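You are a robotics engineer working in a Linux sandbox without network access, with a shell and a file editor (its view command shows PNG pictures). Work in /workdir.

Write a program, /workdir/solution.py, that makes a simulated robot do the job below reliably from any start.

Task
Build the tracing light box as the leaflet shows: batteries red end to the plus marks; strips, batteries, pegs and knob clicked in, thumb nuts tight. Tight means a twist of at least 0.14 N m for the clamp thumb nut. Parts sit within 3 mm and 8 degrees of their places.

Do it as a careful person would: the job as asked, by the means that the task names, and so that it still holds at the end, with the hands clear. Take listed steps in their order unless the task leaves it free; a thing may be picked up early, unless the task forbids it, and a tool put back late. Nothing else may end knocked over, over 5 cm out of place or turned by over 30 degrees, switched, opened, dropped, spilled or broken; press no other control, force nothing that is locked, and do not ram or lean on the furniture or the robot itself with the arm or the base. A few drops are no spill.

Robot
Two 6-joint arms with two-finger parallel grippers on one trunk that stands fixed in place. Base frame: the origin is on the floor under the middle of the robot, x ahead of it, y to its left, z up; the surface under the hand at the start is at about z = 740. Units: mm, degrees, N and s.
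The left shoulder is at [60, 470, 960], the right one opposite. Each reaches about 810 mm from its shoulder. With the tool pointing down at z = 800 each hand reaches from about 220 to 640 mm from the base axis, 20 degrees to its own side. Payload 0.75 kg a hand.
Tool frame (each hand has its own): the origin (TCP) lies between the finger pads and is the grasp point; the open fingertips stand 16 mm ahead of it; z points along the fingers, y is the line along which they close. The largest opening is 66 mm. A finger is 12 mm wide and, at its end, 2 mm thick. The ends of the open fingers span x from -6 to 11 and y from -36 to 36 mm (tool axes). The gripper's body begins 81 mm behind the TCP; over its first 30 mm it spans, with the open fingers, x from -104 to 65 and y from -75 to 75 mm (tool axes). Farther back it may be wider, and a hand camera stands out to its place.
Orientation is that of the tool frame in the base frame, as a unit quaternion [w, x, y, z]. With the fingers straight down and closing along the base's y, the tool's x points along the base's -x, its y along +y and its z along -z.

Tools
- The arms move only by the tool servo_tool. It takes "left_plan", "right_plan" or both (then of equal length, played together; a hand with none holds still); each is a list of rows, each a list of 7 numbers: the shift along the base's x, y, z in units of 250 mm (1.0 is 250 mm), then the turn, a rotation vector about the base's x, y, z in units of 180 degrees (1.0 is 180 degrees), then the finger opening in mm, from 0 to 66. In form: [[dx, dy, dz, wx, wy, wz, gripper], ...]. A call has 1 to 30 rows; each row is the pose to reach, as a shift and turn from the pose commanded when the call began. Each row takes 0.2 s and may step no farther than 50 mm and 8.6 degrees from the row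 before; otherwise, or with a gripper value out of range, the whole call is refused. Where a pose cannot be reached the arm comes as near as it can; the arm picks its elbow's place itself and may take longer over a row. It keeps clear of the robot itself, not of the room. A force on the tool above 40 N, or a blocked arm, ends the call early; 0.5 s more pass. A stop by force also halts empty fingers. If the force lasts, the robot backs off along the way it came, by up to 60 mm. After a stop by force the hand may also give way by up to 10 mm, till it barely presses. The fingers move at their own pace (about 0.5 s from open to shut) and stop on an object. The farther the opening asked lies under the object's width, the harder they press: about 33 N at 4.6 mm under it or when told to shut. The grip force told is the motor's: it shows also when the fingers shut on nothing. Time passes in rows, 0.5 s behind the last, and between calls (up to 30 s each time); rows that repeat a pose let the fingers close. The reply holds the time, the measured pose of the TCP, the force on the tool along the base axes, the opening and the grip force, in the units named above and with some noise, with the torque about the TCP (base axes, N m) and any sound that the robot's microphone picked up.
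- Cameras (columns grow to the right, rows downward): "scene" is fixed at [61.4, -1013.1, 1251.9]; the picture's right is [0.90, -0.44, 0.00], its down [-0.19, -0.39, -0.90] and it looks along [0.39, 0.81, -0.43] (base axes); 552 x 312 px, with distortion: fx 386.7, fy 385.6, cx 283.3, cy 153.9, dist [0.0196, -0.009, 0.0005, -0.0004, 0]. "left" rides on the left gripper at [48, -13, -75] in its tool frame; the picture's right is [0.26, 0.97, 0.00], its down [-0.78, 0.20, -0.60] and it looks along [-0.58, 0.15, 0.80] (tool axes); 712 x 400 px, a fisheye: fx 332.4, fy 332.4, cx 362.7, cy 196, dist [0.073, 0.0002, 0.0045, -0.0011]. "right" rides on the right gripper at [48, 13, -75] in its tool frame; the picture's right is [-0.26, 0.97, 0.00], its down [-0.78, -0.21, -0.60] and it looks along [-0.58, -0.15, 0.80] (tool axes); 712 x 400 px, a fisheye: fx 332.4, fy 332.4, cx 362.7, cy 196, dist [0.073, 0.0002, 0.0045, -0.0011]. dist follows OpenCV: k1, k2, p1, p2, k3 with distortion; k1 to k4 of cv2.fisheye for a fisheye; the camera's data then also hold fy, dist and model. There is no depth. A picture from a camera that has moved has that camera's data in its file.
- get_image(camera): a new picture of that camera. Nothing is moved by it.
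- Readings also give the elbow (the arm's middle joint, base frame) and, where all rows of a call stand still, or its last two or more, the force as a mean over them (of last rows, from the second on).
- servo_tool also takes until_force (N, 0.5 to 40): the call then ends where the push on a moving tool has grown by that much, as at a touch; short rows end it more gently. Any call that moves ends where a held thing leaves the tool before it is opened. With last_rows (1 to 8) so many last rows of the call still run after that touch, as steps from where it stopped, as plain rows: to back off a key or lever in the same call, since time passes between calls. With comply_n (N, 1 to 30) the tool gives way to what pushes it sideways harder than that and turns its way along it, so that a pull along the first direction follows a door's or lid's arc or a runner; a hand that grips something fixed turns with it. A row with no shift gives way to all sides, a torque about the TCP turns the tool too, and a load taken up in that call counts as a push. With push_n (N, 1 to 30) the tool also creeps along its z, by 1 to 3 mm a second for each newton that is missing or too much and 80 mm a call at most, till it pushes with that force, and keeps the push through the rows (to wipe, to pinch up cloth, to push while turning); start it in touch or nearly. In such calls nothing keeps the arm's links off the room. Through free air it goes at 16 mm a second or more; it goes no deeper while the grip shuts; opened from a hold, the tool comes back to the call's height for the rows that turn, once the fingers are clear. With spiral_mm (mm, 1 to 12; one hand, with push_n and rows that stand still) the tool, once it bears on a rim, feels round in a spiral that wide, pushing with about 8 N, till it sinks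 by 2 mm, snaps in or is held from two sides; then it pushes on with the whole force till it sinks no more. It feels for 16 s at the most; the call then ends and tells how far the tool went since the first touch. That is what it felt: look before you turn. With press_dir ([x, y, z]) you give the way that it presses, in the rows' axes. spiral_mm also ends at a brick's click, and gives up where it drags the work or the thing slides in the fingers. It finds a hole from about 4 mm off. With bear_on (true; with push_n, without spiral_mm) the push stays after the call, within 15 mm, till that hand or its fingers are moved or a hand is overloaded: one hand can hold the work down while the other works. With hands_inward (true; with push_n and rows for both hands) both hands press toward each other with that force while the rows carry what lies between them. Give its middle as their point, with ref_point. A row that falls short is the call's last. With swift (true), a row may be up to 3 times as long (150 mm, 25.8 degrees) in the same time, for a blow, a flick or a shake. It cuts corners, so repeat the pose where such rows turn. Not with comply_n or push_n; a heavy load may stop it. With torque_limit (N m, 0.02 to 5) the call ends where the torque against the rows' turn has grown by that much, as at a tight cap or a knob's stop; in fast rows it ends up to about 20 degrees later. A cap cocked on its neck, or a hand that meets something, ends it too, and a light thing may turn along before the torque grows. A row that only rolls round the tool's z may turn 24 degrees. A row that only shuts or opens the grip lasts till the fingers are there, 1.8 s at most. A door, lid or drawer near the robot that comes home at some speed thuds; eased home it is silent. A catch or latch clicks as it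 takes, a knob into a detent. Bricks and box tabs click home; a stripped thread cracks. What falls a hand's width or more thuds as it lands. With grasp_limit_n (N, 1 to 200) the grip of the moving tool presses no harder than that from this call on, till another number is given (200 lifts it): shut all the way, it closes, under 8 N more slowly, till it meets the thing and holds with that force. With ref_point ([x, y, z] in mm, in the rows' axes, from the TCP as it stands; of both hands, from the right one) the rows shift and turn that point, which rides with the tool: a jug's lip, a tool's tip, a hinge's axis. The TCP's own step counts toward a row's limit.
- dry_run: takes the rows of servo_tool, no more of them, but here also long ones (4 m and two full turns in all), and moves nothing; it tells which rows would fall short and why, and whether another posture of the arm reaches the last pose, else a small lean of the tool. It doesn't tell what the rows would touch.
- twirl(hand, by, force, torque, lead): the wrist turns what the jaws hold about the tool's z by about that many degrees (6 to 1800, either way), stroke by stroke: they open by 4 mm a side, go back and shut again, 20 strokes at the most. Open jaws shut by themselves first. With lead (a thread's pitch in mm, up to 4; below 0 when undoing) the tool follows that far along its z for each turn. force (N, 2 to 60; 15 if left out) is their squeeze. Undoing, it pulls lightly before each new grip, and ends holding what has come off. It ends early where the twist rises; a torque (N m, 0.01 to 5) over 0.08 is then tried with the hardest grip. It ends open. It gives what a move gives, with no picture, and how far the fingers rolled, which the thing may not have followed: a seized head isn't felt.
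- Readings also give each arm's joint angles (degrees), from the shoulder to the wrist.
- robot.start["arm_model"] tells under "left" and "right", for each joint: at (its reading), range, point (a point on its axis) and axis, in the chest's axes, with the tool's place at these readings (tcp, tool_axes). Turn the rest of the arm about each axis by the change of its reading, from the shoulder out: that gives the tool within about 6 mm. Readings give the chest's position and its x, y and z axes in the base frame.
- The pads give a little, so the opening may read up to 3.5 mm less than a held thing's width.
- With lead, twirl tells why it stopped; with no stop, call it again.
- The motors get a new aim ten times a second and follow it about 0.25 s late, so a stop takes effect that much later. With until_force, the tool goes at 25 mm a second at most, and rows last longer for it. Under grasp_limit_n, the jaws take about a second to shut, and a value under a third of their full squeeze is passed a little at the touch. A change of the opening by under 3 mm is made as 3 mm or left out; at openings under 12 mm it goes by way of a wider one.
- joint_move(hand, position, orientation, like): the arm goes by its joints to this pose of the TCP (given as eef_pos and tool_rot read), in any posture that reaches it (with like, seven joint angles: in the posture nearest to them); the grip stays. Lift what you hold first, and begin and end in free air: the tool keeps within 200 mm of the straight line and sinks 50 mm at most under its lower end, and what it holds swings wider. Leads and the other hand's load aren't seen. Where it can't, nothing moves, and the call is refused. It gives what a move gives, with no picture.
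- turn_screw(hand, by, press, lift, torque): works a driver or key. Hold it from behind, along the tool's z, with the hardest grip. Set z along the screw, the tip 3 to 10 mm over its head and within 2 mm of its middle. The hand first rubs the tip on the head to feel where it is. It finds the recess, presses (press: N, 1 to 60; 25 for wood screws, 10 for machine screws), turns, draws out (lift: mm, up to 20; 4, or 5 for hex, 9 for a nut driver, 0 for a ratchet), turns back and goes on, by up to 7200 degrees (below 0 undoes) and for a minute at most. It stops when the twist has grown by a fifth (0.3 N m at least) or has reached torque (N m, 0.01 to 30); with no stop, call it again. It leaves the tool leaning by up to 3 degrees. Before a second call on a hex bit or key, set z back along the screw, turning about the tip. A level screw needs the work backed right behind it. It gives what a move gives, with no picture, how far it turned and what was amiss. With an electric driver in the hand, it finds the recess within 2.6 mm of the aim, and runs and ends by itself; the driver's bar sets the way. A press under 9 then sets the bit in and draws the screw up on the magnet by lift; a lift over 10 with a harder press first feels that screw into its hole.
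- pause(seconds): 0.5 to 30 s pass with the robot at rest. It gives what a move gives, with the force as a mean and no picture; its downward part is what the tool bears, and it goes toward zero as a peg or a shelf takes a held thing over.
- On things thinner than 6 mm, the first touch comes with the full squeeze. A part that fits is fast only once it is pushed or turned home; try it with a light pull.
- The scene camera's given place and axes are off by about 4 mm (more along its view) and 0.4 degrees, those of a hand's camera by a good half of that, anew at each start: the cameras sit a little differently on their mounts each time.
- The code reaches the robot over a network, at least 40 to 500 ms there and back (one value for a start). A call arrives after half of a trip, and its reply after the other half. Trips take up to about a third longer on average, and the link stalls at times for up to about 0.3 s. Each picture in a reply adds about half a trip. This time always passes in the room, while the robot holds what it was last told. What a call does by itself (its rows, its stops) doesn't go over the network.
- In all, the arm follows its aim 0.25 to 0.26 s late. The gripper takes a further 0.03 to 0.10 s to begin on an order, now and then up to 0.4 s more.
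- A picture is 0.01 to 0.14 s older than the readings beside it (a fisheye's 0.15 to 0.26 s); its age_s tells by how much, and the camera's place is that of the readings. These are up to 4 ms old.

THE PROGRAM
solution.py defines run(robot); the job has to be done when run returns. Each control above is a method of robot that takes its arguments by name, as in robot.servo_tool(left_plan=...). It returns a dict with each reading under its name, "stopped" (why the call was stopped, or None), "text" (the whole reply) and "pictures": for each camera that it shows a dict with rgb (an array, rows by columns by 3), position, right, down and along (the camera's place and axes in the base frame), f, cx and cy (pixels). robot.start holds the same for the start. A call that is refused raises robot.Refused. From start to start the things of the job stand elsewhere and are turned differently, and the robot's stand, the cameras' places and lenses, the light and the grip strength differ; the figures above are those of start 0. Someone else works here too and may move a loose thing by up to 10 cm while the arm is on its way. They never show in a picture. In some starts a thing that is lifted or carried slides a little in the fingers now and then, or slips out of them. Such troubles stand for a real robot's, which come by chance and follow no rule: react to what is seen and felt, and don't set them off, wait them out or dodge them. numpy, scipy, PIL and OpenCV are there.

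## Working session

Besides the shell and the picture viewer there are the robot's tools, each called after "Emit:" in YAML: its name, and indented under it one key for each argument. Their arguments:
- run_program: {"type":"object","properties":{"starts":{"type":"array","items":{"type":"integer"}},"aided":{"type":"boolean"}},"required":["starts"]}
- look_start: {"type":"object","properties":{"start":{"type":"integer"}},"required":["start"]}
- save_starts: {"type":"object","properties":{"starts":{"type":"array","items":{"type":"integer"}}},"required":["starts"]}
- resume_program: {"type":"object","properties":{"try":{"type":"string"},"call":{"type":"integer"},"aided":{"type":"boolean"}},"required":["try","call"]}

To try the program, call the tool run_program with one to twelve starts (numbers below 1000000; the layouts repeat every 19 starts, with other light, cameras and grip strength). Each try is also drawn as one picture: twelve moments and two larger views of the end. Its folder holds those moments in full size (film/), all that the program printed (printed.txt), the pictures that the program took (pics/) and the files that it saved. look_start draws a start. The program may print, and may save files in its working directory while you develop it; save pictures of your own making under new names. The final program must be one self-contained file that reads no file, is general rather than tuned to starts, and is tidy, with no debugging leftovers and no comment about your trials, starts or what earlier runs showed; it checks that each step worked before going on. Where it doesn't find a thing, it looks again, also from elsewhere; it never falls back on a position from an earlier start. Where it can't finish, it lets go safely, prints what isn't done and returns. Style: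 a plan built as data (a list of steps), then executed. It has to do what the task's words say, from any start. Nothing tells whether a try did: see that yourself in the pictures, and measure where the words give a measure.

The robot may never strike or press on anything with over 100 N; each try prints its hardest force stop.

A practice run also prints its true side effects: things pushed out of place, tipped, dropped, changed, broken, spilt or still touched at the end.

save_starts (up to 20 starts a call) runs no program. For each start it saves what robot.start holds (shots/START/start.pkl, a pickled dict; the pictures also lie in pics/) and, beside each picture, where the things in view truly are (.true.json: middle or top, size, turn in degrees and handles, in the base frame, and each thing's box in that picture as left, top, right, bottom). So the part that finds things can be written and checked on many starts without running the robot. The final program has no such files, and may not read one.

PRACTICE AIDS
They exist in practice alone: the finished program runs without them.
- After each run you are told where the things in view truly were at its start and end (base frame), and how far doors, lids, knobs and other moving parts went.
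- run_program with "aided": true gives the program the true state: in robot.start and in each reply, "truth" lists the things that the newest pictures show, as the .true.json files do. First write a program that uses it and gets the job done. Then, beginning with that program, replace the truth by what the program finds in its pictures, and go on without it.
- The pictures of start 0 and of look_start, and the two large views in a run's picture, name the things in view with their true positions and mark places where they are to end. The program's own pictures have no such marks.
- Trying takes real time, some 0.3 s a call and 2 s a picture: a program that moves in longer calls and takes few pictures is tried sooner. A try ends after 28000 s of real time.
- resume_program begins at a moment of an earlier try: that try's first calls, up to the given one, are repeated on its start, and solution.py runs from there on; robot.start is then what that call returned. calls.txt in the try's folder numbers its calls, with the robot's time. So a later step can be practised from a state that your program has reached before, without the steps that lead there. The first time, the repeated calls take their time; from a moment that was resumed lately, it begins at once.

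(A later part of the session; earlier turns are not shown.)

View /workdir/v/a.png

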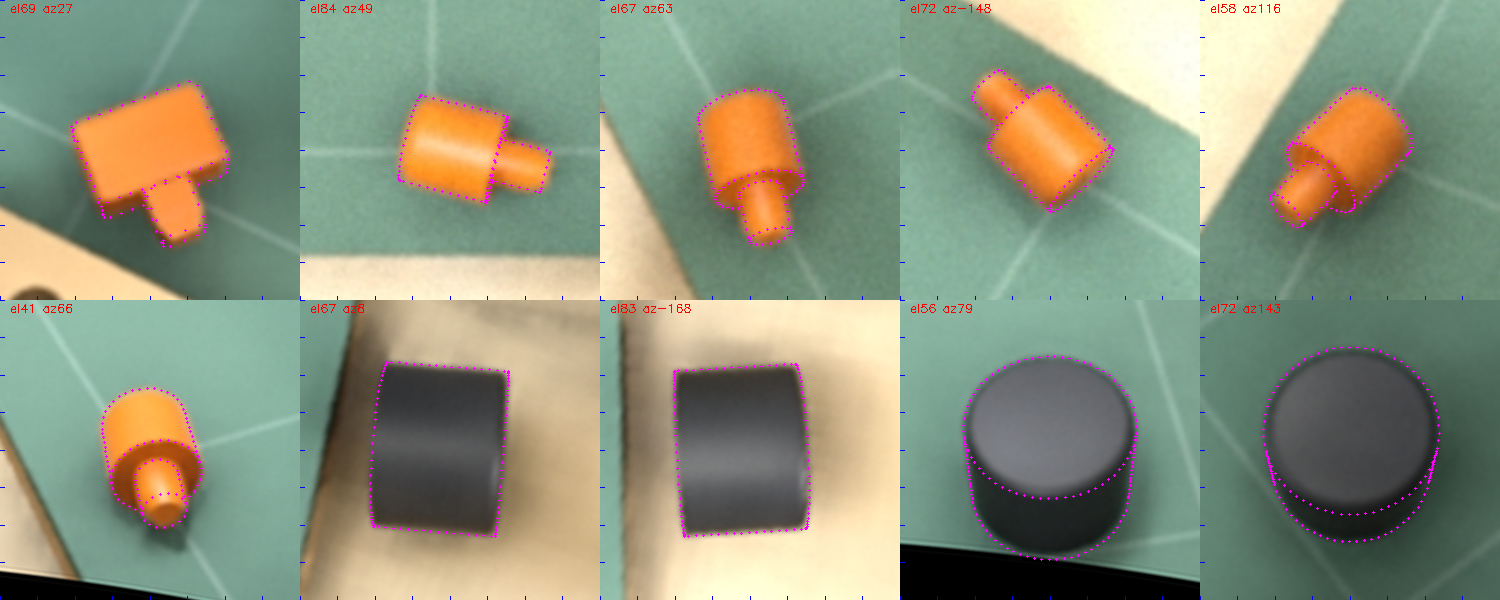

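```bash
cd /workdir; ls; wc -l src/*.py dev/*.py; cat build.py; cat src/a_base.py src/b_shape.py src/c_arm.py
```

```text
C0.pkl
P.json
__pycache__
boxfit.py
build.py
dev
ex.py
fing.py
geo.py
grid.py
kin0.py
kinfit.py
lib.py
mont.py
o1.py
pics
poses.pkl
py
runs
shots
solution.py
src
start0
t1.py
t2.py
tt.py
tt2.py
v
zoom.py
    83 src/a_base.py
   136 src/b_shape.py
   113 src/c_arm.py
   189 src/d_see.py
   131 src/e_things.py
   119 src/f_rig.py
   156 src/g_arm.py
   260 src/i_find.py
   274 src/j_plan.py
   160 src/k_world.py
   130 src/l_hands.py
    27 src/m_nuts.py
     8 dev/an1.py
     5 dev/an2.py
    15 dev/an3.py
    11 dev/close.py
    10 dev/col.py
    41 dev/dimfit.py
    29 dev/e1.py
    35 dev/e10.py
    15 dev/e2.py
    30 dev/e3.py
    12 dev/e4.py
    27 dev/e5.py
    29 dev/e6.py
    38 dev/e7.py
    44 dev/e8.py
    29 dev/e9.py
    58 dev/harness.py
    25 dev/id1.py
     7 dev/off.py
    11 dev/parts0.py
    10 dev/sheet.py
    20 dev/t_det.py
    23 dev/t_find.py
    17 dev/t_plan.py
    18 dev/tt3.py
     3 dev/z1.py
     8 dev/z2.py
  2356 total
import glob,sys
def source(upto='z'):
    return '\n\n'.join(open(f).read().rstrip()+'\n' for f in sorted(glob.glob('/workdir/src/*.py')) if f.split('/')[-1][0]<=upto)
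if __name__=='__main__':
    s=source()
    for f in sys.argv[1:]: s+='\n\n'+open(f).read()
    open('/workdir/solution.py','w').write(s)
    compile(s,'solution.py','exec')
import itertools
from dataclasses import dataclass, field
from functools import cache

import cv2
import numpy as np
from scipy import ndimage
from scipy.spatial import ConvexHull
from scipy.spatial.transform import Rotation

# ----------------------------------------------------------------------------------------------
# Rigid motions (4 x 4 matrices; mm and degrees)
# ----------------------------------------------------------------------------------------------

X, Y, Z = np.eye(3)


class Trouble(Exception):
    """A step did not work out."""


def norm(v):
    return float(np.linalg.norm(v))


def unit(v):
    v = np.asarray(v, float)
    return v / np.maximum(np.linalg.norm(v, axis=-1, keepdims=True), 1e-12)


def rot(axis, degrees):
    return turn_matrix(unit(axis) * degrees)


def turn_matrix(vector):
    return cv2.Rodrigues(np.radians(np.asarray(vector, float)))[0]


def turn_vector(matrix):
    return np.degrees(Rotation.from_matrix(matrix[:3, :3]).as_rotvec())


def pose(place=(0, 0, 0), axes=np.eye(3)):
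    T = np.eye(4)
    T[:3, :3], T[:3, 3] = axes, place
    return T


def inv(T):
    return pose(-T[:3, :3].T @ T[:3, 3], T[:3, :3].T)


def apply(T, points):
    return np.asarray(points, float) @ T[:3, :3].T + T[:3, 3]


def moved(T, step):
    """T shifted by step[:3] and turned about its own origin by step[3:], in the outer axes."""
    return pose(T[:3, 3] + step[:3], turn_matrix(step[3:]) @ T[:3, :3])


def shifted(T, shift):
    return pose(T[:3, 3] + shift, T[:3, :3])


def gap(A, B):
    """The step that takes A to B."""
    return np.r_[B[:3, 3] - A[:3, 3], turn_vector(B[:3, :3] @ A[:3, :3].T)]


def angle(a, b):
    return float(np.degrees(np.arccos(np.clip(unit(a) @ unit(b), -1, 1))))


def heading(v):
    return float(np.degrees(np.arctan2(v[1], v[0])))


def frame(z, x):
    """Axes with the given z, and with x as near to the given one as can be."""
    z = unit(z)
    y = unit(np.cross(z, x))
    return np.column_stack([np.cross(y, z), y, z])
# ----------------------------------------------------------------------------------------------
# Shapes made of blocks and rods
# ----------------------------------------------------------------------------------------------

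COLOURS = dict(mat=(95, 145, 120), wood=(225, 175, 115), table=(240, 215, 165), white=(240, 240, 238),
               black=(48, 48, 52), steel=(165, 160, 155), brass=(185, 155, 50), blue=(60, 100, 200),
               red=(185, 35, 35), orange=(230, 120, 50), grey=(130, 130, 136), led=(240, 220, 70),
               hole=(14, 14, 14), alloy=(205, 207, 210))
PAINT = {name: i for i, name in enumerate(COLOURS)}
PALETTE = np.array(list(COLOURS.values()), float)


def block(xs, ys, zs, paint, axes=np.eye(3)):
    ends = np.array([xs, ys, zs], float)
    return False, ends.mean(1), np.abs(ends[:, 1] - ends[:, 0]) / 2, axes, PAINT[paint]


def rod(x, y, zs, radius, paint):
    return True, np.array([x, y, np.mean(zs)]), np.array([radius, radius, abs(zs[1] - zs[0]) / 2]), np.eye(3), PAINT[paint]


def span(middle, width):
    return middle - width / 2, middle + width / 2


class Shape:
    """Solids in a frame of their own, with points on their edges and on their skin."""

    def __init__(self, solids, step=1.5):
        self.solids = solids
        self.round, self.middle, self.half, self.axes, self.paint = (np.array(a) for a in zip(*solids))
        marks = []
        for k, (is_round, _, half, _, _) in enumerate(solids):
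            if is_round:
                a = np.linspace(0, 2 * np.pi, max(12, int(2 * np.pi * half[0] / min(step, 1.0))), endpoint=False)
                for end in (-1, 1):
                    marks += [(k, np.cos(t), np.sin(t), end, -np.sin(t), np.cos(t), 0) for t in a]
                continue
            for i in np.flatnonzero(half > 0.7):
                count = int(np.clip(2 * half[i] / step, 1, 260))
                for s, t in itertools.product((-1, 1), repeat=2):
                    marks += [(k, *np.roll([u, s, t], i), *np.eye(3)[i])
                              for u in (np.arange(count) + 0.5) / count * 2 - 1]
        self.marks = np.array(marks)
        rims = self.marks[self.round[self.marks[:, 0].astype(int)]]
        marks = np.vstack([self.marks] + [rims * (1, 1, 1, f, 1, 1, 1) for f in (0.2, 0.6)])
        skin = self.points(marks[:, 0].astype(int), marks[:, 1:4])
        self.low, self.high = skin.min(0), skin.max(0)
        self.size = float(np.linalg.norm(skin, axis=1).max())
        self.skin = skin[np.unique(np.round(skin / max(2.5, self.size / 20)), axis=0, return_index=True)[1]]

    def edges(self, eye):
        """Solid, scaled place and direction of points on the edges and outlines seen from eye."""
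        marks = [self.marks]
        for k in np.flatnonzero(self.round & (self.half[:, 2] > 1.2)):
            e = (eye - self.middle[k]) @ self.axes[k]
            if np.hypot(e[0], e[1]) > 1.2 * self.half[k, 0]:
                spread = np.arccos(self.half[k, 0] / np.hypot(e[0], e[1]))
                count = int(2 * self.half[k, 2])
                for a in np.arctan2(e[1], e[0]) + np.array([-spread, spread]):
                    marks.append([(k, np.cos(a), np.sin(a), u, 0, 0, 1)
                                  for u in (np.arange(count) + 0.5) / count * 2 - 1])
        marks = np.vstack(marks)
        k = marks[:, 0].astype(int)
        return k, marks[:, 1:4], np.einsum("nij,nj->ni", self.axes[k], marks[:, 4:])

    def points(self, k, scaled):
        return self.middle[k] + np.einsum("nij,nj->ni", self.axes[k], scaled * self.half[k])


def joined(bodies):
    """One shape of several at their poses."""
    return Shape([(is_round, apply(T, middle), half, T[:3, :3] @ axes, paint)
                  for shape, T in bodies for is_round, middle, half, axes, paint in shape.solids])


class Scene:
    """Shapes at their poses, for rays and distances."""

    def __init__(self, bodies):
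        self.first = np.cumsum([0] + [len(shape.round) for shape, _ in bodies])
        self.body = np.repeat(np.arange(len(bodies)), np.diff(self.first))
        self.round = np.concatenate([shape.round for shape, _ in bodies])
        self.half = np.concatenate([shape.half for shape, _ in bodies])
        self.paint = np.concatenate([shape.paint for shape, _ in bodies])
        self.middle = np.concatenate([apply(T, shape.middle) for shape, T in bodies])
        self.axes = np.concatenate([T[:3, :3] @ shape.axes for shape, T in bodies])
        self.radius = np.linalg.norm(self.half, axis=1)
        self.extent = np.einsum("kij,kj->ki", np.abs(self.axes), self.half)

    def cast(self, eye, rays):
        """Depth, solid (-1 for none) and surface normal where the rays first hit."""
        to = self.middle - eye
        ray, k = np.nonzero((to * to).sum(1) - (rays @ to.T) ** 2 < self.radius ** 2)
        o = np.einsum("ki,kij->kj", -to, self.axes)[k]
        d = np.einsum("ni,nij->nj", rays[ray], self.axes[k]) + 1e-12
        t = np.stack([(-self.half[k] - o) / d, (self.half[k] - o) / d])
        near, far = t.min(0), t.max(0)
        is_round = self.round[k]
        a, b = (d[:, :2] ** 2).sum(1), (o[:, :2] * d[:, :2]).sum(1)
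        root = b * b - a * ((o[:, :2] ** 2).sum(1) - self.half[k, 0] ** 2)
        near[is_round, 0] = np.where(root > 0, (-b - np.sqrt(np.abs(root))) / a, np.inf)[is_round]
        far[is_round, 0] = ((-b + np.sqrt(np.abs(root))) / a)[is_round]
        near[is_round, 1], far[is_round, 1] = -np.inf, np.inf
        enter = near.max(1)
        hits = np.flatnonzero((enter < far.min(1)) & (enter > 0))
        hits = hits[np.argsort(-enter[hits])]
        face = near[hits].argmax(1)
        local = -np.sign(d[hits]) * np.eye(3)[face]
        wall = is_round[hits] & (face == 0)
        local[wall] = unit((o + d * np.minimum(enter, 1e6)[:, None])[hits][wall] * (1, 1, 0))
        depth, solid, normal = np.full(len(rays), 1e6), np.full(len(rays), -1), np.tile(Z, (len(rays), 1))
        depth[ray[hits]], solid[ray[hits]] = enter[hits], k[hits]
        normal[ray[hits]] = np.einsum("nij,nj->ni", self.axes[k[hits]], local)
        return depth, solid, normal

    def looks(self, solid, normal):
        """The colours expected of those hits."""
        paint = np.where(solid < 0, PAINT["table"], self.paint[solid])
        return paint, PALETTE[paint] * (0.72 + 0.28 * np.maximum(normal[:, 2:], -0.5))

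    def distance(self, points, within=25.0):
        """Each point's distance to the nearest solid (negative inside), capped at within."""
        low, high = self.middle - self.extent - within, self.middle + self.extent + within
        near = np.flatnonzero(((low < points.max(0)) & (high > points.min(0))).all(1))
        boxed = [(points[:, axis, None] > low[near, axis]) & (points[:, axis, None] < high[near, axis]) for axis in range(3)]
        i, k = np.nonzero(boxed[0] & boxed[1] & boxed[2])
        k = near[k]
        local = np.einsum("ni,nij->nj", points[i] - self.middle[k], self.axes[k])
        out = np.abs(local) - self.half[k]
        is_round = self.round[k]
        out[is_round, 0] = (np.hypot(local[:, 0], local[:, 1]) - self.half[k, 0])[is_round]
        out[is_round, 1] = -1e3
        result = np.full(len(points), within)
        np.minimum.at(result, i, np.linalg.norm(np.maximum(out, 0), axis=1) + np.minimum(out.max(1), 0))
        return result
# ----------------------------------------------------------------------------------------------
# The arms and the grippers
# ----------------------------------------------------------------------------------------------

SIDE = dict(left=-1, right=1)
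UPPER_ARM, FOREARM, WRIST_TO_TCP = np.array([59.55, 0, 300]), 300.0, 199.8
JOINT_LOW = np.array([-175, -104, 11.3, -175, -105, -175])
JOINT_HIGH = np.array([175, 70, 152, 175, 126, 175])
TRUNK = Shape([block((-100, 170), (-800, 800), (500, 950), "black")], 100)
DOWN = np.diag([-1.0, 1.0, -1.0])
TIP = np.array([3.8, 0, 16])
CAMERA_PLACE, CAMERA_VIEW = np.array([48, 0, -75.4]), np.array([-0.585, 0, 0.811])
FINGER_EDGES = np.array([[(-1.0, 0, 16), (-21, 5.44, -40)], [(-1, 0, 15.75), (8, 0.15, 16.2)],
                         [(8.58, 2.1, 16), (17.94, 21.47, -30)]])


def shoulder(side):
    return np.array([60.0, -470.0 * SIDE[side], 960.0])


def links(side, joints):
    """Tool pose, elbow, wrist and the six joint axes for these joint angles."""
    s = SIDE[side]
    waist = rot(Z, s * joints[0])
    upper = waist @ rot(Y, joints[1])
    fore = upper @ rot(Y, joints[2])
    rolled = fore @ rot(Z, s * joints[3])
    tool = rolled @ rot(Y, joints[4]) @ rot(Z, s * joints[5])
    elbow = shoulder(side) + upper @ UPPER_ARM
    wrist = elbow + FOREARM * fore[:, 2]
    axes = np.array([s * Z, waist[:, 1], waist[:, 1], s * fore[:, 2], rolled[:, 1], s * tool[:, 2]])
    return pose(wrist + WRIST_TO_TCP * tool[:, 2], tool), elbow, wrist, axes


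def jacobian(side, joints):
    """The tool's step (mm, degrees) for one degree of each joint."""
    tool, elbow, wrist, axes = links(side, joints)
    pivots = np.array([shoulder(side), shoulder(side), elbow, wrist, wrist, wrist])
    return np.vstack([np.radians(np.cross(axes, tool[:3, 3] - pivots)).T, axes.T])


def postures(side, tools):
    """For tool poses: the joint angles with the elbow up, and the distance from the shoulder to the wrist."""
    s, upper = SIDE[side], norm(UPPER_ARM)
    w = tools[..., :3, 3] - WRIST_TO_TCP * tools[..., :3, 2] - shoulder(side)
    stretch = np.linalg.norm(w, axis=-1)
    bend = np.arccos(np.clip((stretch ** 2 - upper ** 2 - FOREARM ** 2) / (2 * upper * FOREARM), -1, 1))
    waist, crank = np.arctan2(w[..., 1], w[..., 0]), np.arctan2(UPPER_ARM[0], UPPER_ARM[2])
    lean = np.arctan2(np.hypot(w[..., 0], w[..., 1]), w[..., 2]) - np.arctan2(FOREARM * np.sin(bend), upper + FOREARM * np.cos(bend))
    cw, sw, cl, sl = (f(a)[..., None] for a in (waist, lean + bend) for f in (np.cos, np.sin))
    ahead, across, up = cw * tools[..., 0, :3] + sw * tools[..., 1, :3], cw * tools[..., 1, :3] - sw * tools[..., 0, :3], tools[..., 2, :3]
    under, along = cl * ahead - sl * up, sl * ahead + cl * up
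    return np.degrees(np.stack([s * waist, lean - crank, bend + crank, s * np.arctan2(across[..., 2], under[..., 2]),
                                np.arccos(np.clip(along[..., 2], -1, 1)), s * np.arctan2(along[..., 1], -along[..., 0])], -1)), stretch


def camera_mount(side):
    s = SIDE[side]
    axes = np.array([[-0.256 * s, -0.7756, -0.577], [0.9667, -0.2052 * s, -0.153 * s], [0, -0.597, 0.8022]])
    u, _, v = np.linalg.svd(axes)
    return pose((48, 12.7 * s, -75.4), u @ v)


def finger_rings(depths):
    """The corners of the finger on the tool's +y side, when shut, at these distances behind its tip."""
    d = np.asarray(depths, float)[:, None]
    back, front, inner, outer = -1 - 0.357 * d, 8.6 + 0.205 * d, 0.097 * d, np.minimum(2.1 + 0.42 * d, 25.5)
    return np.stack([np.c_[x, y, 16 - d] for x, y in ((back, inner), (front, inner), (front, outer), (back, outer))], 1)


def knuckle():
    a = np.radians(np.arange(-90, 91, 15))
    return np.array([(x, y, z) for x, z in zip(19.5 + 11 * np.cos(a), -52 + 11 * np.sin(a)) for y in (6, 12, 19, 25.5)])


def both_fingers(points, opening):
    one = points.reshape(-1, 3) + (0, opening / 2, 0)
    return one, one * (1, -1, 1)


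def finger_mask(picture, mount, opening):
    """Where the picture is free of the hand's own fingers."""
    base = np.array([(x, y, z) for x in np.linspace(-25, 22, 9) for y in (6, 17, 29) for z in (-50, -60, -68, -75)])
    mask = np.zeros(picture.rgb.shape[:2], np.uint8)
    for piece in (finger_rings(np.linspace(0, 30, 6)), finger_rings(np.linspace(30, 66, 6)), knuckle(), base):
        for points in both_fingers(piece, opening):
            cv2.fillConvexPoly(mask, cv2.convexHull(np.round(picture.pixel(apply(inv(mount), points))).astype(np.int32)), 1)
    return cv2.dilate(mask, np.ones((7, 7), np.uint8)) == 0


def skin(xs, ys, zs, step=9.0):
    axes = [np.linspace(a, b, int(abs(b - a) / step) + 2) for a, b in (xs, ys, zs)]
    return np.array([p for p in itertools.product(*axes) if any(v in ends for v, ends in zip(p, (xs, ys, zs)))])


def _finger_skin():
    rings = finger_rings([0, 2, 4, 6.5, 9, 12, 16, 21, 27, 34, 42, 51, 60, 70])
    sides = [rings + (np.roll(rings, -1, 1) - rings) * u for u in (0, 0.25, 0.5, 0.75)]
    return np.vstack([np.reshape(sides, (-1, 3)), knuckle()[::3]])


FINGER_SKIN = _finger_skin()
BODY_SKIN = np.vstack([skin((-32, 24), (-75, 75), (-81, -115)), skin((-28, 28), (-26, 26), (-115, -215), 16),
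                       skin((-104, -50), (-24, 24), (-105, -155), 12), skin((42, 65), (-24, 24), (-73, -97))])
BODY_CORNERS = BODY_SKIN[ConvexHull(BODY_SKIN).vertices]
BODY_MARGIN = 4.0


def hand_room(scene, tool, opening, within=25.0):
    """How near the gripper comes to the scene at a tool pose; its body counts as a little larger."""
    fingers = np.vstack(both_fingers(FINGER_SKIN, opening))
    return min(scene.distance(apply(tool, fingers), within).min(),
               scene.distance(apply(tool, BODY_SKIN), within + BODY_MARGIN).min() - BODY_MARGIN)
```

```bash
cd /workdir; cat src/d_see.py src/e_things.py
```

```text
# ----------------------------------------------------------------------------------------------
# Pictures, and fitting shapes to the edges in them
# ----------------------------------------------------------------------------------------------

class Picture:
    """One fisheye picture. self.pose is the camera's pose as best known."""

    def __init__(self, data):
        self.rgb = np.asarray(data["rgb"])
        self.image = cv2.GaussianBlur(self.rgb.astype(np.float32), (0, 0), 0.7)
        self.focal = np.array([data["f"], data.get("fy", data["f"])], float)
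        self.centre = np.array([data["cx"], data["cy"]], float)
        self.lens = np.array(data["dist"], float)
        u, _, v = np.linalg.svd(np.column_stack([data["right"], data["down"], data["along"]]))
        self.told = pose(data["position"], u @ v)
        self.pose = self.told
        self.free = np.ones(self.rgb.shape[:2], bool)
        self.paints = None

    def _bend(self, theta):
        t, k = theta * theta, self.lens
        return 1 + t * (k[0] + t * (k[1] + t * (k[2] + t * k[3])))

    def pixel(self, q):
        """Pixels of points given in the camera's frame."""
        r = np.hypot(q[..., 0], q[..., 1]) + 1e-12
        theta = np.minimum(np.arctan2(r, q[..., 2]), 1.7)
        return q[..., :2] * (theta * self._bend(theta) / r)[..., None] * self.focal + self.centre

    def project(self, points):
        return self.pixel((np.asarray(points, float) - self.pose[:3, 3]) @ self.pose[:3, :3])

    def rays(self, pixels):
        m = (np.asarray(pixels, float) - self.centre) / self.focal
        theta = r = np.linalg.norm(m, axis=-1) + 1e-12
        for _ in range(6):
            theta = r / self._bend(theta)
        return np.concatenate([m * (np.sin(theta) / r)[..., None], np.cos(theta)[..., None]], -1) @ self.pose[:3, :3].T

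    def on_level(self, pixels, height):
        rays = self.rays(pixels)
        return self.pose[:3, 3] + rays * ((height - self.pose[2, 3]) / np.minimum(rays[..., 2], -1e-3))[..., None]

    def shows(self, pixels, border=2):
        """Whether the pixels lie in the picture and not on the hand's own fingers."""
        rows, columns = self.free.shape
        u, v = np.round(pixels[..., 0]).astype(int), np.round(pixels[..., 1]).astype(int)
        inside = (u >= border) & (u < columns - border) & (v >= border) & (v < rows - border)
        return inside & self.free[np.clip(v, 0, rows - 1), np.clip(u, 0, columns - 1)]

    def colours(self, pixels):
        pixels = np.asarray(pixels, np.float32)
        if not pixels.size:
            return np.zeros(pixels.shape[:-1] + (3,))
        grid = pixels.reshape(len(pixels), -1, 2)
        found = cv2.remap(self.image, grid[..., 0], grid[..., 1], cv2.INTER_CUBIC, borderMode=cv2.BORDER_REPLICATE)
        return found.reshape(pixels.shape[:-1] + (3,))


class Edges:
    """Points on the visible edges of one body of a scene, and the edges found near each in a picture."""

    PEAKS = 4

    def __init__(self, picture, bodies, index, reach, lines=None, spacing=4):
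        self.picture = picture
        shape, T = bodies[index]
        scene, eye = Scene(bodies), picture.pose[:3, 3]
        solid, scaled, tangent = shape.edges(apply(inv(T), eye))
        local = shape.points(solid, scaled)
        if lines is not None:
            local, tangent = np.vstack([local, lines[0]]), np.vstack([tangent, lines[1]])
            solid, scaled = np.r_[solid, np.full(len(lines[0]), -1)], np.vstack([scaled, lines[0]])
        points = apply(T, local)
        pixels = picture.project(points)
        keep = np.flatnonzero(picture.shows(pixels))
        run = picture.project(points[keep] + 0.2 * tangent[keep] @ T[:3, :3].T) - pixels[keep]
        normal = unit(run)[:, ::-1] * (1, -1)
        cell = np.c_[pixels[keep] // spacing, solid[keep], np.round(normal * 1.5)].astype(np.int64)
        first = np.unique(cell @ (1, 1000, 10 ** 6, 10 ** 10, 10 ** 11), return_index=True)[1]
        keep, normal = keep[first], normal[first]
        points, pixels, solid = points[keep], pixels[keep], solid[keep]
        line = solid < 0
        distance = np.linalg.norm(points - eye, axis=1)
        sides = []
        for side in (-1, 1):
            depth, hit, facing = scene.cast(eye, picture.rays(pixels + side * normal * np.where(line, 3, 1.3)[:, None]))
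            sides.append((depth, hit, *scene.looks(hit, facing)))
        (_, hit0, paint0, colour0), (_, hit1, paint1, colour1) = sides
        own = solid + scene.first[index]
        hidden = scene.cast(eye, unit(points - eye))[0] < distance - 0.6
        change = colour1 - colour0
        strong = np.linalg.norm(change, axis=1) > 28
        shiny = (paint0 == PAINT["steel"]) | (paint1 == PAINT["steel"])
        step_edge = ((hit0 == own) | (hit1 == own)) & strong & ~shiny
        good = ~hidden & np.where(line, (paint0 == PAINT["mat"]) & (paint1 == PAINT["mat"]), step_edge)
        self.local, self.solid, self.scaled = local[keep][good], solid[good], scaled[keep][good]
        self.pixels, self.normal, self.line = pixels[good], normal[good], line[good]
        self.crease = (paint0 == paint1)[good] & ~self.line
        self._search(colour0[good], colour1[good], reach)

    def _search(self, before, after, reach):
        steps = np.arange(-reach - 3, reach + 3.01, 0.5)
        pixels = self.pixels[:, None] + steps[:, None] * self.normal[:, None]
        seen = self.picture.colours(pixels)
        change = seen[:, 7:-3] - seen[:, 3:-7]
        size = np.linalg.norm(change, axis=2)
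        level = seen[:, 5:-5].mean(2) + 25
        along = np.einsum("nsc,nc->ns", change, unit(after - before))
        hue = [np.linalg.norm(chroma(found) - chroma(wanted)[:, None], axis=2)
               for found, wanted in ((seen[:, :-10], before), (seen[:, 10:], after))]
        tinted = np.linalg.norm(chroma(after) - chroma(before), axis=1) > 0.15
        turned = tinted[:, None] & (np.einsum("nsc,nc->ns", chroma(seen[:, 10:]) - chroma(seen[:, :-10]),
                                              unit(chroma(after) - chroma(before))) > 0.08)
        response = np.where(turned | self.crease[:, None], size, np.maximum(along, 0))
        quality = np.minimum(response / level / 0.22, 1) * np.exp(-(hue[0] ** 2 + hue[1] ** 2) / 0.1)
        quality[self.crease] *= 0.6
        grey = seen.mean(2)
        ridge = grey[:, 5:-5] - (grey[:, :-10] + grey[:, 10:]) / 2
        lopsided = np.abs(grey[:, :-10] - grey[:, 10:])
        response[self.line] = ridge[self.line]
        quality[self.line] = (np.clip((ridge - 0.5 * lopsided) / level / 0.035, 0, 1)
                              * np.exp(-(hue[0] ** 2 + hue[1] ** 2) / 0.05))[self.line]
        quality *= self.picture.shows(pixels[:, 5:-5])
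        left, middle, right = response[:, :-2], response[:, 1:-1], response[:, 2:]
        wide = ndimage.maximum_filter1d(response, 7, axis=1)[:, 1:-1]
        score = np.where(middle >= wide, quality[:, 1:-1], 0)
        offset = steps[6:-6] + 0.25 * np.clip((left - right) / np.minimum(left - 2 * middle + right, -1e-6), -1, 1)
        best = np.argsort(-score, axis=1)[:, :self.PEAKS]
        self.offset, self.quality = np.take_along_axis(offset, best, 1), np.take_along_axis(score, best, 1)

    def across(self, T):
        """How far across the edge each point moves when the body has the pose T."""
        return ((self.picture.project(apply(T, self.local)) - self.pixels) * self.normal).sum(1)

    def slopes(self, T):
        here = self.across(T)
        return np.column_stack([(self.across(moved(T, 0.01 * e)) - here) / 0.01 for e in np.eye(6)])


def chroma(rgb):
    return (rgb + 12) / (rgb + 12).sum(-1, keepdims=True) * np.sqrt(3)


def settle(slopes, offset, quality, stiffness, pull, starts, scales):
    """From each start, the step that best lays the points on found edges; the best of them, with its information."""
    x = starts
    for scale in scales:
        miss = offset - (x @ slopes.T)[..., None]
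        like = quality * np.exp(-0.5 * (miss / scale) ** 2)
        share = like / (like.sum(2, keepdims=True) + 0.15)
        weight = share.sum(2) / (scale ** 2 * 3)
        aim = (share * offset).sum(2) / (scale ** 2 * 3)
        information = (slopes.T * weight[:, None]) @ slopes
        x = np.linalg.solve(information + stiffness, (aim @ slopes + stiffness @ pull)[..., None])[..., 0]
    miss = offset - (x @ slopes.T)[..., None]
    like = (quality * np.exp(-0.5 * (miss / max(scales[-1], 0.9)) ** 2)).max(2)
    best = np.argmax(like.sum(1) - 0.5 * np.einsum("ki,ij,kj->k", x - pull, stiffness, x - pull))
    return x[best], information[best], like[best]


@dataclass
class Fit:
    pose: np.ndarray
    match: float
    count: int
    information: np.ndarray
    edges: list = field(default_factory=list)


def fit_body(views, shape, guess, spread, reaches=(10, 4), lines=None, tries=24):
    """Fits a shape to views, each a picture with the other bodies in it. spread: the guess's 6 x 6 covariance."""
    stiffness, T = np.linalg.inv(spread), guess
    chance = np.random.default_rng(0)
    fit = Fit(guess, 0.0, 0, np.zeros((6, 6)))
    for n, reach in enumerate(reaches):
        found = [Edges(picture, [(shape, T)] + others, 0, reach, lines, 4 if reach < 12 else 7)
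                 for picture, others in views]
        if sum(len(e.local) for e in found) < 8:
            return Fit(guess, 0.0, 0, np.zeros((6, 6)))
        starts = np.zeros((1, 6))
        if n == 0:
            starts = np.vstack([starts, chance.multivariate_normal(np.zeros(6), spread, tries)])
        scales = np.r_[np.geomspace(max(reach / 3, 1.2), 1.0, 6), 0.7, 0.6]
        step, information, like = settle(np.vstack([e.slopes(T) for e in found]), np.vstack([e.offset for e in found]),
                                         np.vstack([e.quality for e in found]), stiffness, gap(T, guess), starts, scales)
        T = moved(T, step)
        fit = Fit(T, float(like.mean()), len(like), information, found)
    return fit
# ----------------------------------------------------------------------------------------------
# The kit. All places are in the board's frame: on the mat, under the middle of the four studs
# ----------------------------------------------------------------------------------------------

TABLE_LEVEL = -9.0
MAT_X, MAT_Y = (-225, 105), (-410, 330)
STUDS = [(70, -78), (70, 78), (-70, -78), (-70, 78)]
HOLDERS_X, HOLDERS_Y, SHAFT_X = (-26, 4, 34, 64), -135, -59
POCKETS_Y = (-58, -29, 0, 29, 58)
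RACK_X = -185
WALL_TOP, STUD_TOP = 29.6, 47.5
BOTH = (-1, 1)


def board_solids():
    parts = [block(MAT_X, MAT_Y, (-2, 0), "mat"), block(MAT_X, MAT_Y, (TABLE_LEVEL, -2), "wood"),
             block((-80, 80), (-175, 90), (0, 10), "wood"), block((-60, 60), (-82, 82), (9, 10.3), "white"),
             rod(SHAFT_X, HOLDERS_Y, (10, 16), 8, "alloy"), rod(SHAFT_X, HOLDERS_Y, (16, 26), 3, "steel"),
             block(span(RACK_X, 20), (-75, 75), (0, 8.8), "wood")]
    parts += [rod(RACK_X, y, (8.3, 8.85), 3.4, "hole") for y in (-56, 0, 56)]
    parts += [rod(x, y, (WALL_TOP, STUD_TOP), 2.8, "steel") for x, y in STUDS]
    for s in BOTH:
        parts += [block((s * 60, s * 80), (-90, 90), (10, WALL_TOP), "wood"),
                  block((-60, 60), (s * 82, s * 90), (10, WALL_TOP), "wood"),
                  block(span(10.3, 100), span(225 + s * 50, 9.8), (0, 7.5), "wood")]
        parts += [block(span(x, 25.3), span(225 + s * 60, 9.5), (0, 7.5), "wood") for x in (-180, -120)]
        for y in POCKETS_Y:
            parts += [block((s * 49, s * 53), span(y, 18.6), (10, 18.6), "black")]
            parts += [block((s * 38, s * 49), (y + t * 7, y + t * 9.3), (10, 17.8), "black") for t in BOTH]
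        for y, t in ((-175.7, -1), (90.7, 1)):
            parts += [block((s * 80.7, s * 86.6), (y - t * 14, y + t * 5.9), (0, 7.7), "wood"),
                      block((s * 66.7, s * 80.7), (y, y + t * 5.9), (0, 7.7), "wood")]
        parts += [block(span(x + s * 9.5, 4.4), span(y + t * 18, 4.4), (0, 4.7), "wood")
                  for x in (-170, -95) for y in (-245, -340.3) for t in BOTH]
    for x in HOLDERS_X:
        parts += [block(span(x, 8), span(HOLDERS_Y, 54), (10, 13.4), "black"),
                  block(span(x, 8), span(-169.4, 2), (10, 10.2), "red"),
                  block(span(x, 2), span(-169.4, 8), (10, 10.2), "red")]
        for s in BOTH:
            parts += [block(span(x, 12), (HOLDERS_Y + s * 26, HOLDERS_Y + s * 29), (10, 28), "steel")]
            parts += [block((x + t * 7.6, x + t * 10.3), span(HOLDERS_Y + s * 18, 5.6), (10, 20.9), "black") for t in BOTH]
    return parts


def grid_lines():
    marks = [(x, y, 0, 0, 1, 0) for x in np.arange(-210.2, 100, 50) for y in np.arange(-405, 315, 2.0)]
    marks += [(x, y, 0, 1, 0, 0) for y in np.arange(-390.2, 315, 50) for x in np.arange(-220, 100, 2.0)]
    return np.split(np.array(marks), 2, axis=1)


BOARD, GRID, HERE = Shape(board_solids()), grid_lines(), np.eye(4)
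FITTINGS = Shape(BOARD.solids[2:], 50)
TABLE = Shape([block((-250, 600), (-900, 900), (TABLE_LEVEL - 30, TABLE_LEVEL), "table")], 50)


def level(points):
    """The height of the bare mat or table at these places."""
    x, y = np.moveaxis(np.asarray(points)[..., :2], -1, 0)
    return np.where((x > MAT_X[0]) & (x < MAT_X[1]) & (y > MAT_Y[0]) & (y < MAT_Y[1]), 0.0, TABLE_LEVEL)


@dataclass
class Kind:
    """A sort of part. Its frame has z up when it is built in; a battery's z points to its red end."""
    shape: Shape
    paints: tuple         # those it is told by
    rests: list           # how it can lie: axes, and the turn about the vertical after which it looks the same
    pinches: list         # how it can be held: the line of the jaws, the width, the middle, and a cost
    twins: list           # the turns in its own frame that leave it as good as it was
    round: bool = False
    raised: float = 0.0   # by the blocks that it is laid out on


def drilled(x, y, zs, radius):
    return rod(x, y, (zs[0] - 0.02, zs[1] + 0.02), radius, "hole")


def bar(paint, ticks, holes):
    return Shape([block((-10, 10), (-90, 90), (-4, 4), paint)] + [drilled(0, y, (-4, 4), r) for y, r in holes]
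                 + [block((-8, 8), span(y, 2), (3.9, 4.03), "white") for y in ticks])


def along(line, width, direction, offsets, cost_per_mm=0.0, cost=0.0):
    return [(line, width, direction * offset, cost + cost_per_mm * abs(offset)) for offset in offsets]


UP, SIDEWAYS, UPSIDE_DOWN, ROLLED = np.eye(3), rot(Y, 90), rot(X, 180), rot(X, 90)
HALF_TURNS, SPINS = [UP, rot(Z, 180)], [rot(Z, a) for a in np.arange(0, 360, 10)]
BAR_PINCHES = along(X, 20, Y, (0, -30, 30, -48, 48, -64, 64), 0.012)
KINDS = {
    "panel": Kind(Shape([block((-80, 80), (-90, 90), (-2, 2), "white")]
                        + [block((-24.8, 24.8), (s * 80, s * 90), (2, 14), "grey") for s in BOTH]
                        + [drilled(x, y, (-2, 2), 3.5) for x, y in STUDS]),
                  ("white", "grey"), [(UP, 180)], [(Y, 10, np.array([0, s * 85, 7]), 0) for s in BOTH], HALF_TURNS, raised=7.5),
    "scale bar": Kind(bar("white", [], [(-78, 3.55), (78, 3.55)]), ("white",), [(UP, 180)], BAR_PINCHES, HALF_TURNS, raised=7.5),
    "peg bar": Kind(bar("black", (-58, -20, 20, 58), [(-78, 3.55), (78, 3.55), (-40, 3.3), (0, 3.3), (40, 3.3)]),
                    ("black",), [(UP, 180)], BAR_PINCHES, HALF_TURNS, raised=7.5),
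    "battery": Kind(Shape([rod(0, 0, (-24.8, 11.2), 6.9, "blue"), rod(0, 0, (11.2, 24), 6.95, "red")]),
                    ("blue", "red"), [(SIDEWAYS, 360)], along(X, 14, Z, (0,)), SPINS, True),
    "strip": Kind(Shape([block((-47.8, 47.8), (-5.85, 5.85), (-6.3, 6.2), "alloy"), block((-43, 43), (-5.2, 5.2), (6, 6.3), "white")]
                        + [block(span(x, 5), (-2.5, 2.5), (6, 6.5), "led") for x in np.arange(-35, 36, 10)]),
                  ("white", "led"), [(UP, 180), (ROLLED, 360), (UPSIDE_DOWN, 180)],
                  along(Y, 12, X, (0, -20, 20), 0.05) + along(Z, 13, X, (0, -25, 25), 0.02), HALF_TURNS),
    "nut": Kind(Shape([rod(0, 0, (-3.5, 6.4), 10.3, "brass"), rod(0, 0, (-6.4, -3.5), 7, "brass"), drilled(0, 0, (-6.4, 6.4), 3.1)]),
                ("brass",), [(UP, 0), (SIDEWAYS, 360), (UPSIDE_DOWN, 0)], along(X, 20.6, Z, (1.5,)) + along(Z, 13, Z, (0,)), SPINS, True),
    "round peg": Kind(Shape([rod(0, 0, (-5.9, 5.9), 5.9, "orange"), rod(0, 0, (-12.5, -5.9), 2.8, "orange")]),
                      ("orange",), [(SIDEWAYS, 360), (UPSIDE_DOWN, 0)], along(X, 12, Z, (0,)) + along(X, 6, Z, (-9.5,), cost=3), SPINS, True),
    "flat peg": Kind(Shape([block((-3.5, 3.5), (-8.8, 8.8), (-5.9, 5.9), "orange"), block((-2.6, 2.6), (-2.9, 2.9), (-12.7, -5.9), "orange")]),
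                     ("orange",), [(SIDEWAYS, 360), (ROLLED, 360), (UPSIDE_DOWN, 180)],
                     along(Y, 18, Z, (0,)) + along(X, 7, Z, (0,)) + along(Y, 6, Z, (-9.5,), cost=3) + along(X, 5.5, Z, (-9.5,), cost=3),
                     HALF_TURNS),
    "knob": Kind(Shape([rod(0, 0, (-8, 8), 11, "black"), drilled(0, 0, (-8, 3), 3.4)]),
                 ("black",), [(UP, 0), (UPSIDE_DOWN, 0), (SIDEWAYS, 360)],
                 along(X, 22, Z, (0,)) + along(Z, 16, Z, (0,), cost=0.5), SPINS, True),
}


@dataclass(eq=False)
class Thing:
    name: str
    pose: np.ndarray
    worth: float      # how sure the pictures are of it
    built_in: bool = False

    @property
    def kind(self):
        return KINDS[self.name]

    @property
    def shape(self):
        return self.kind.shape
```

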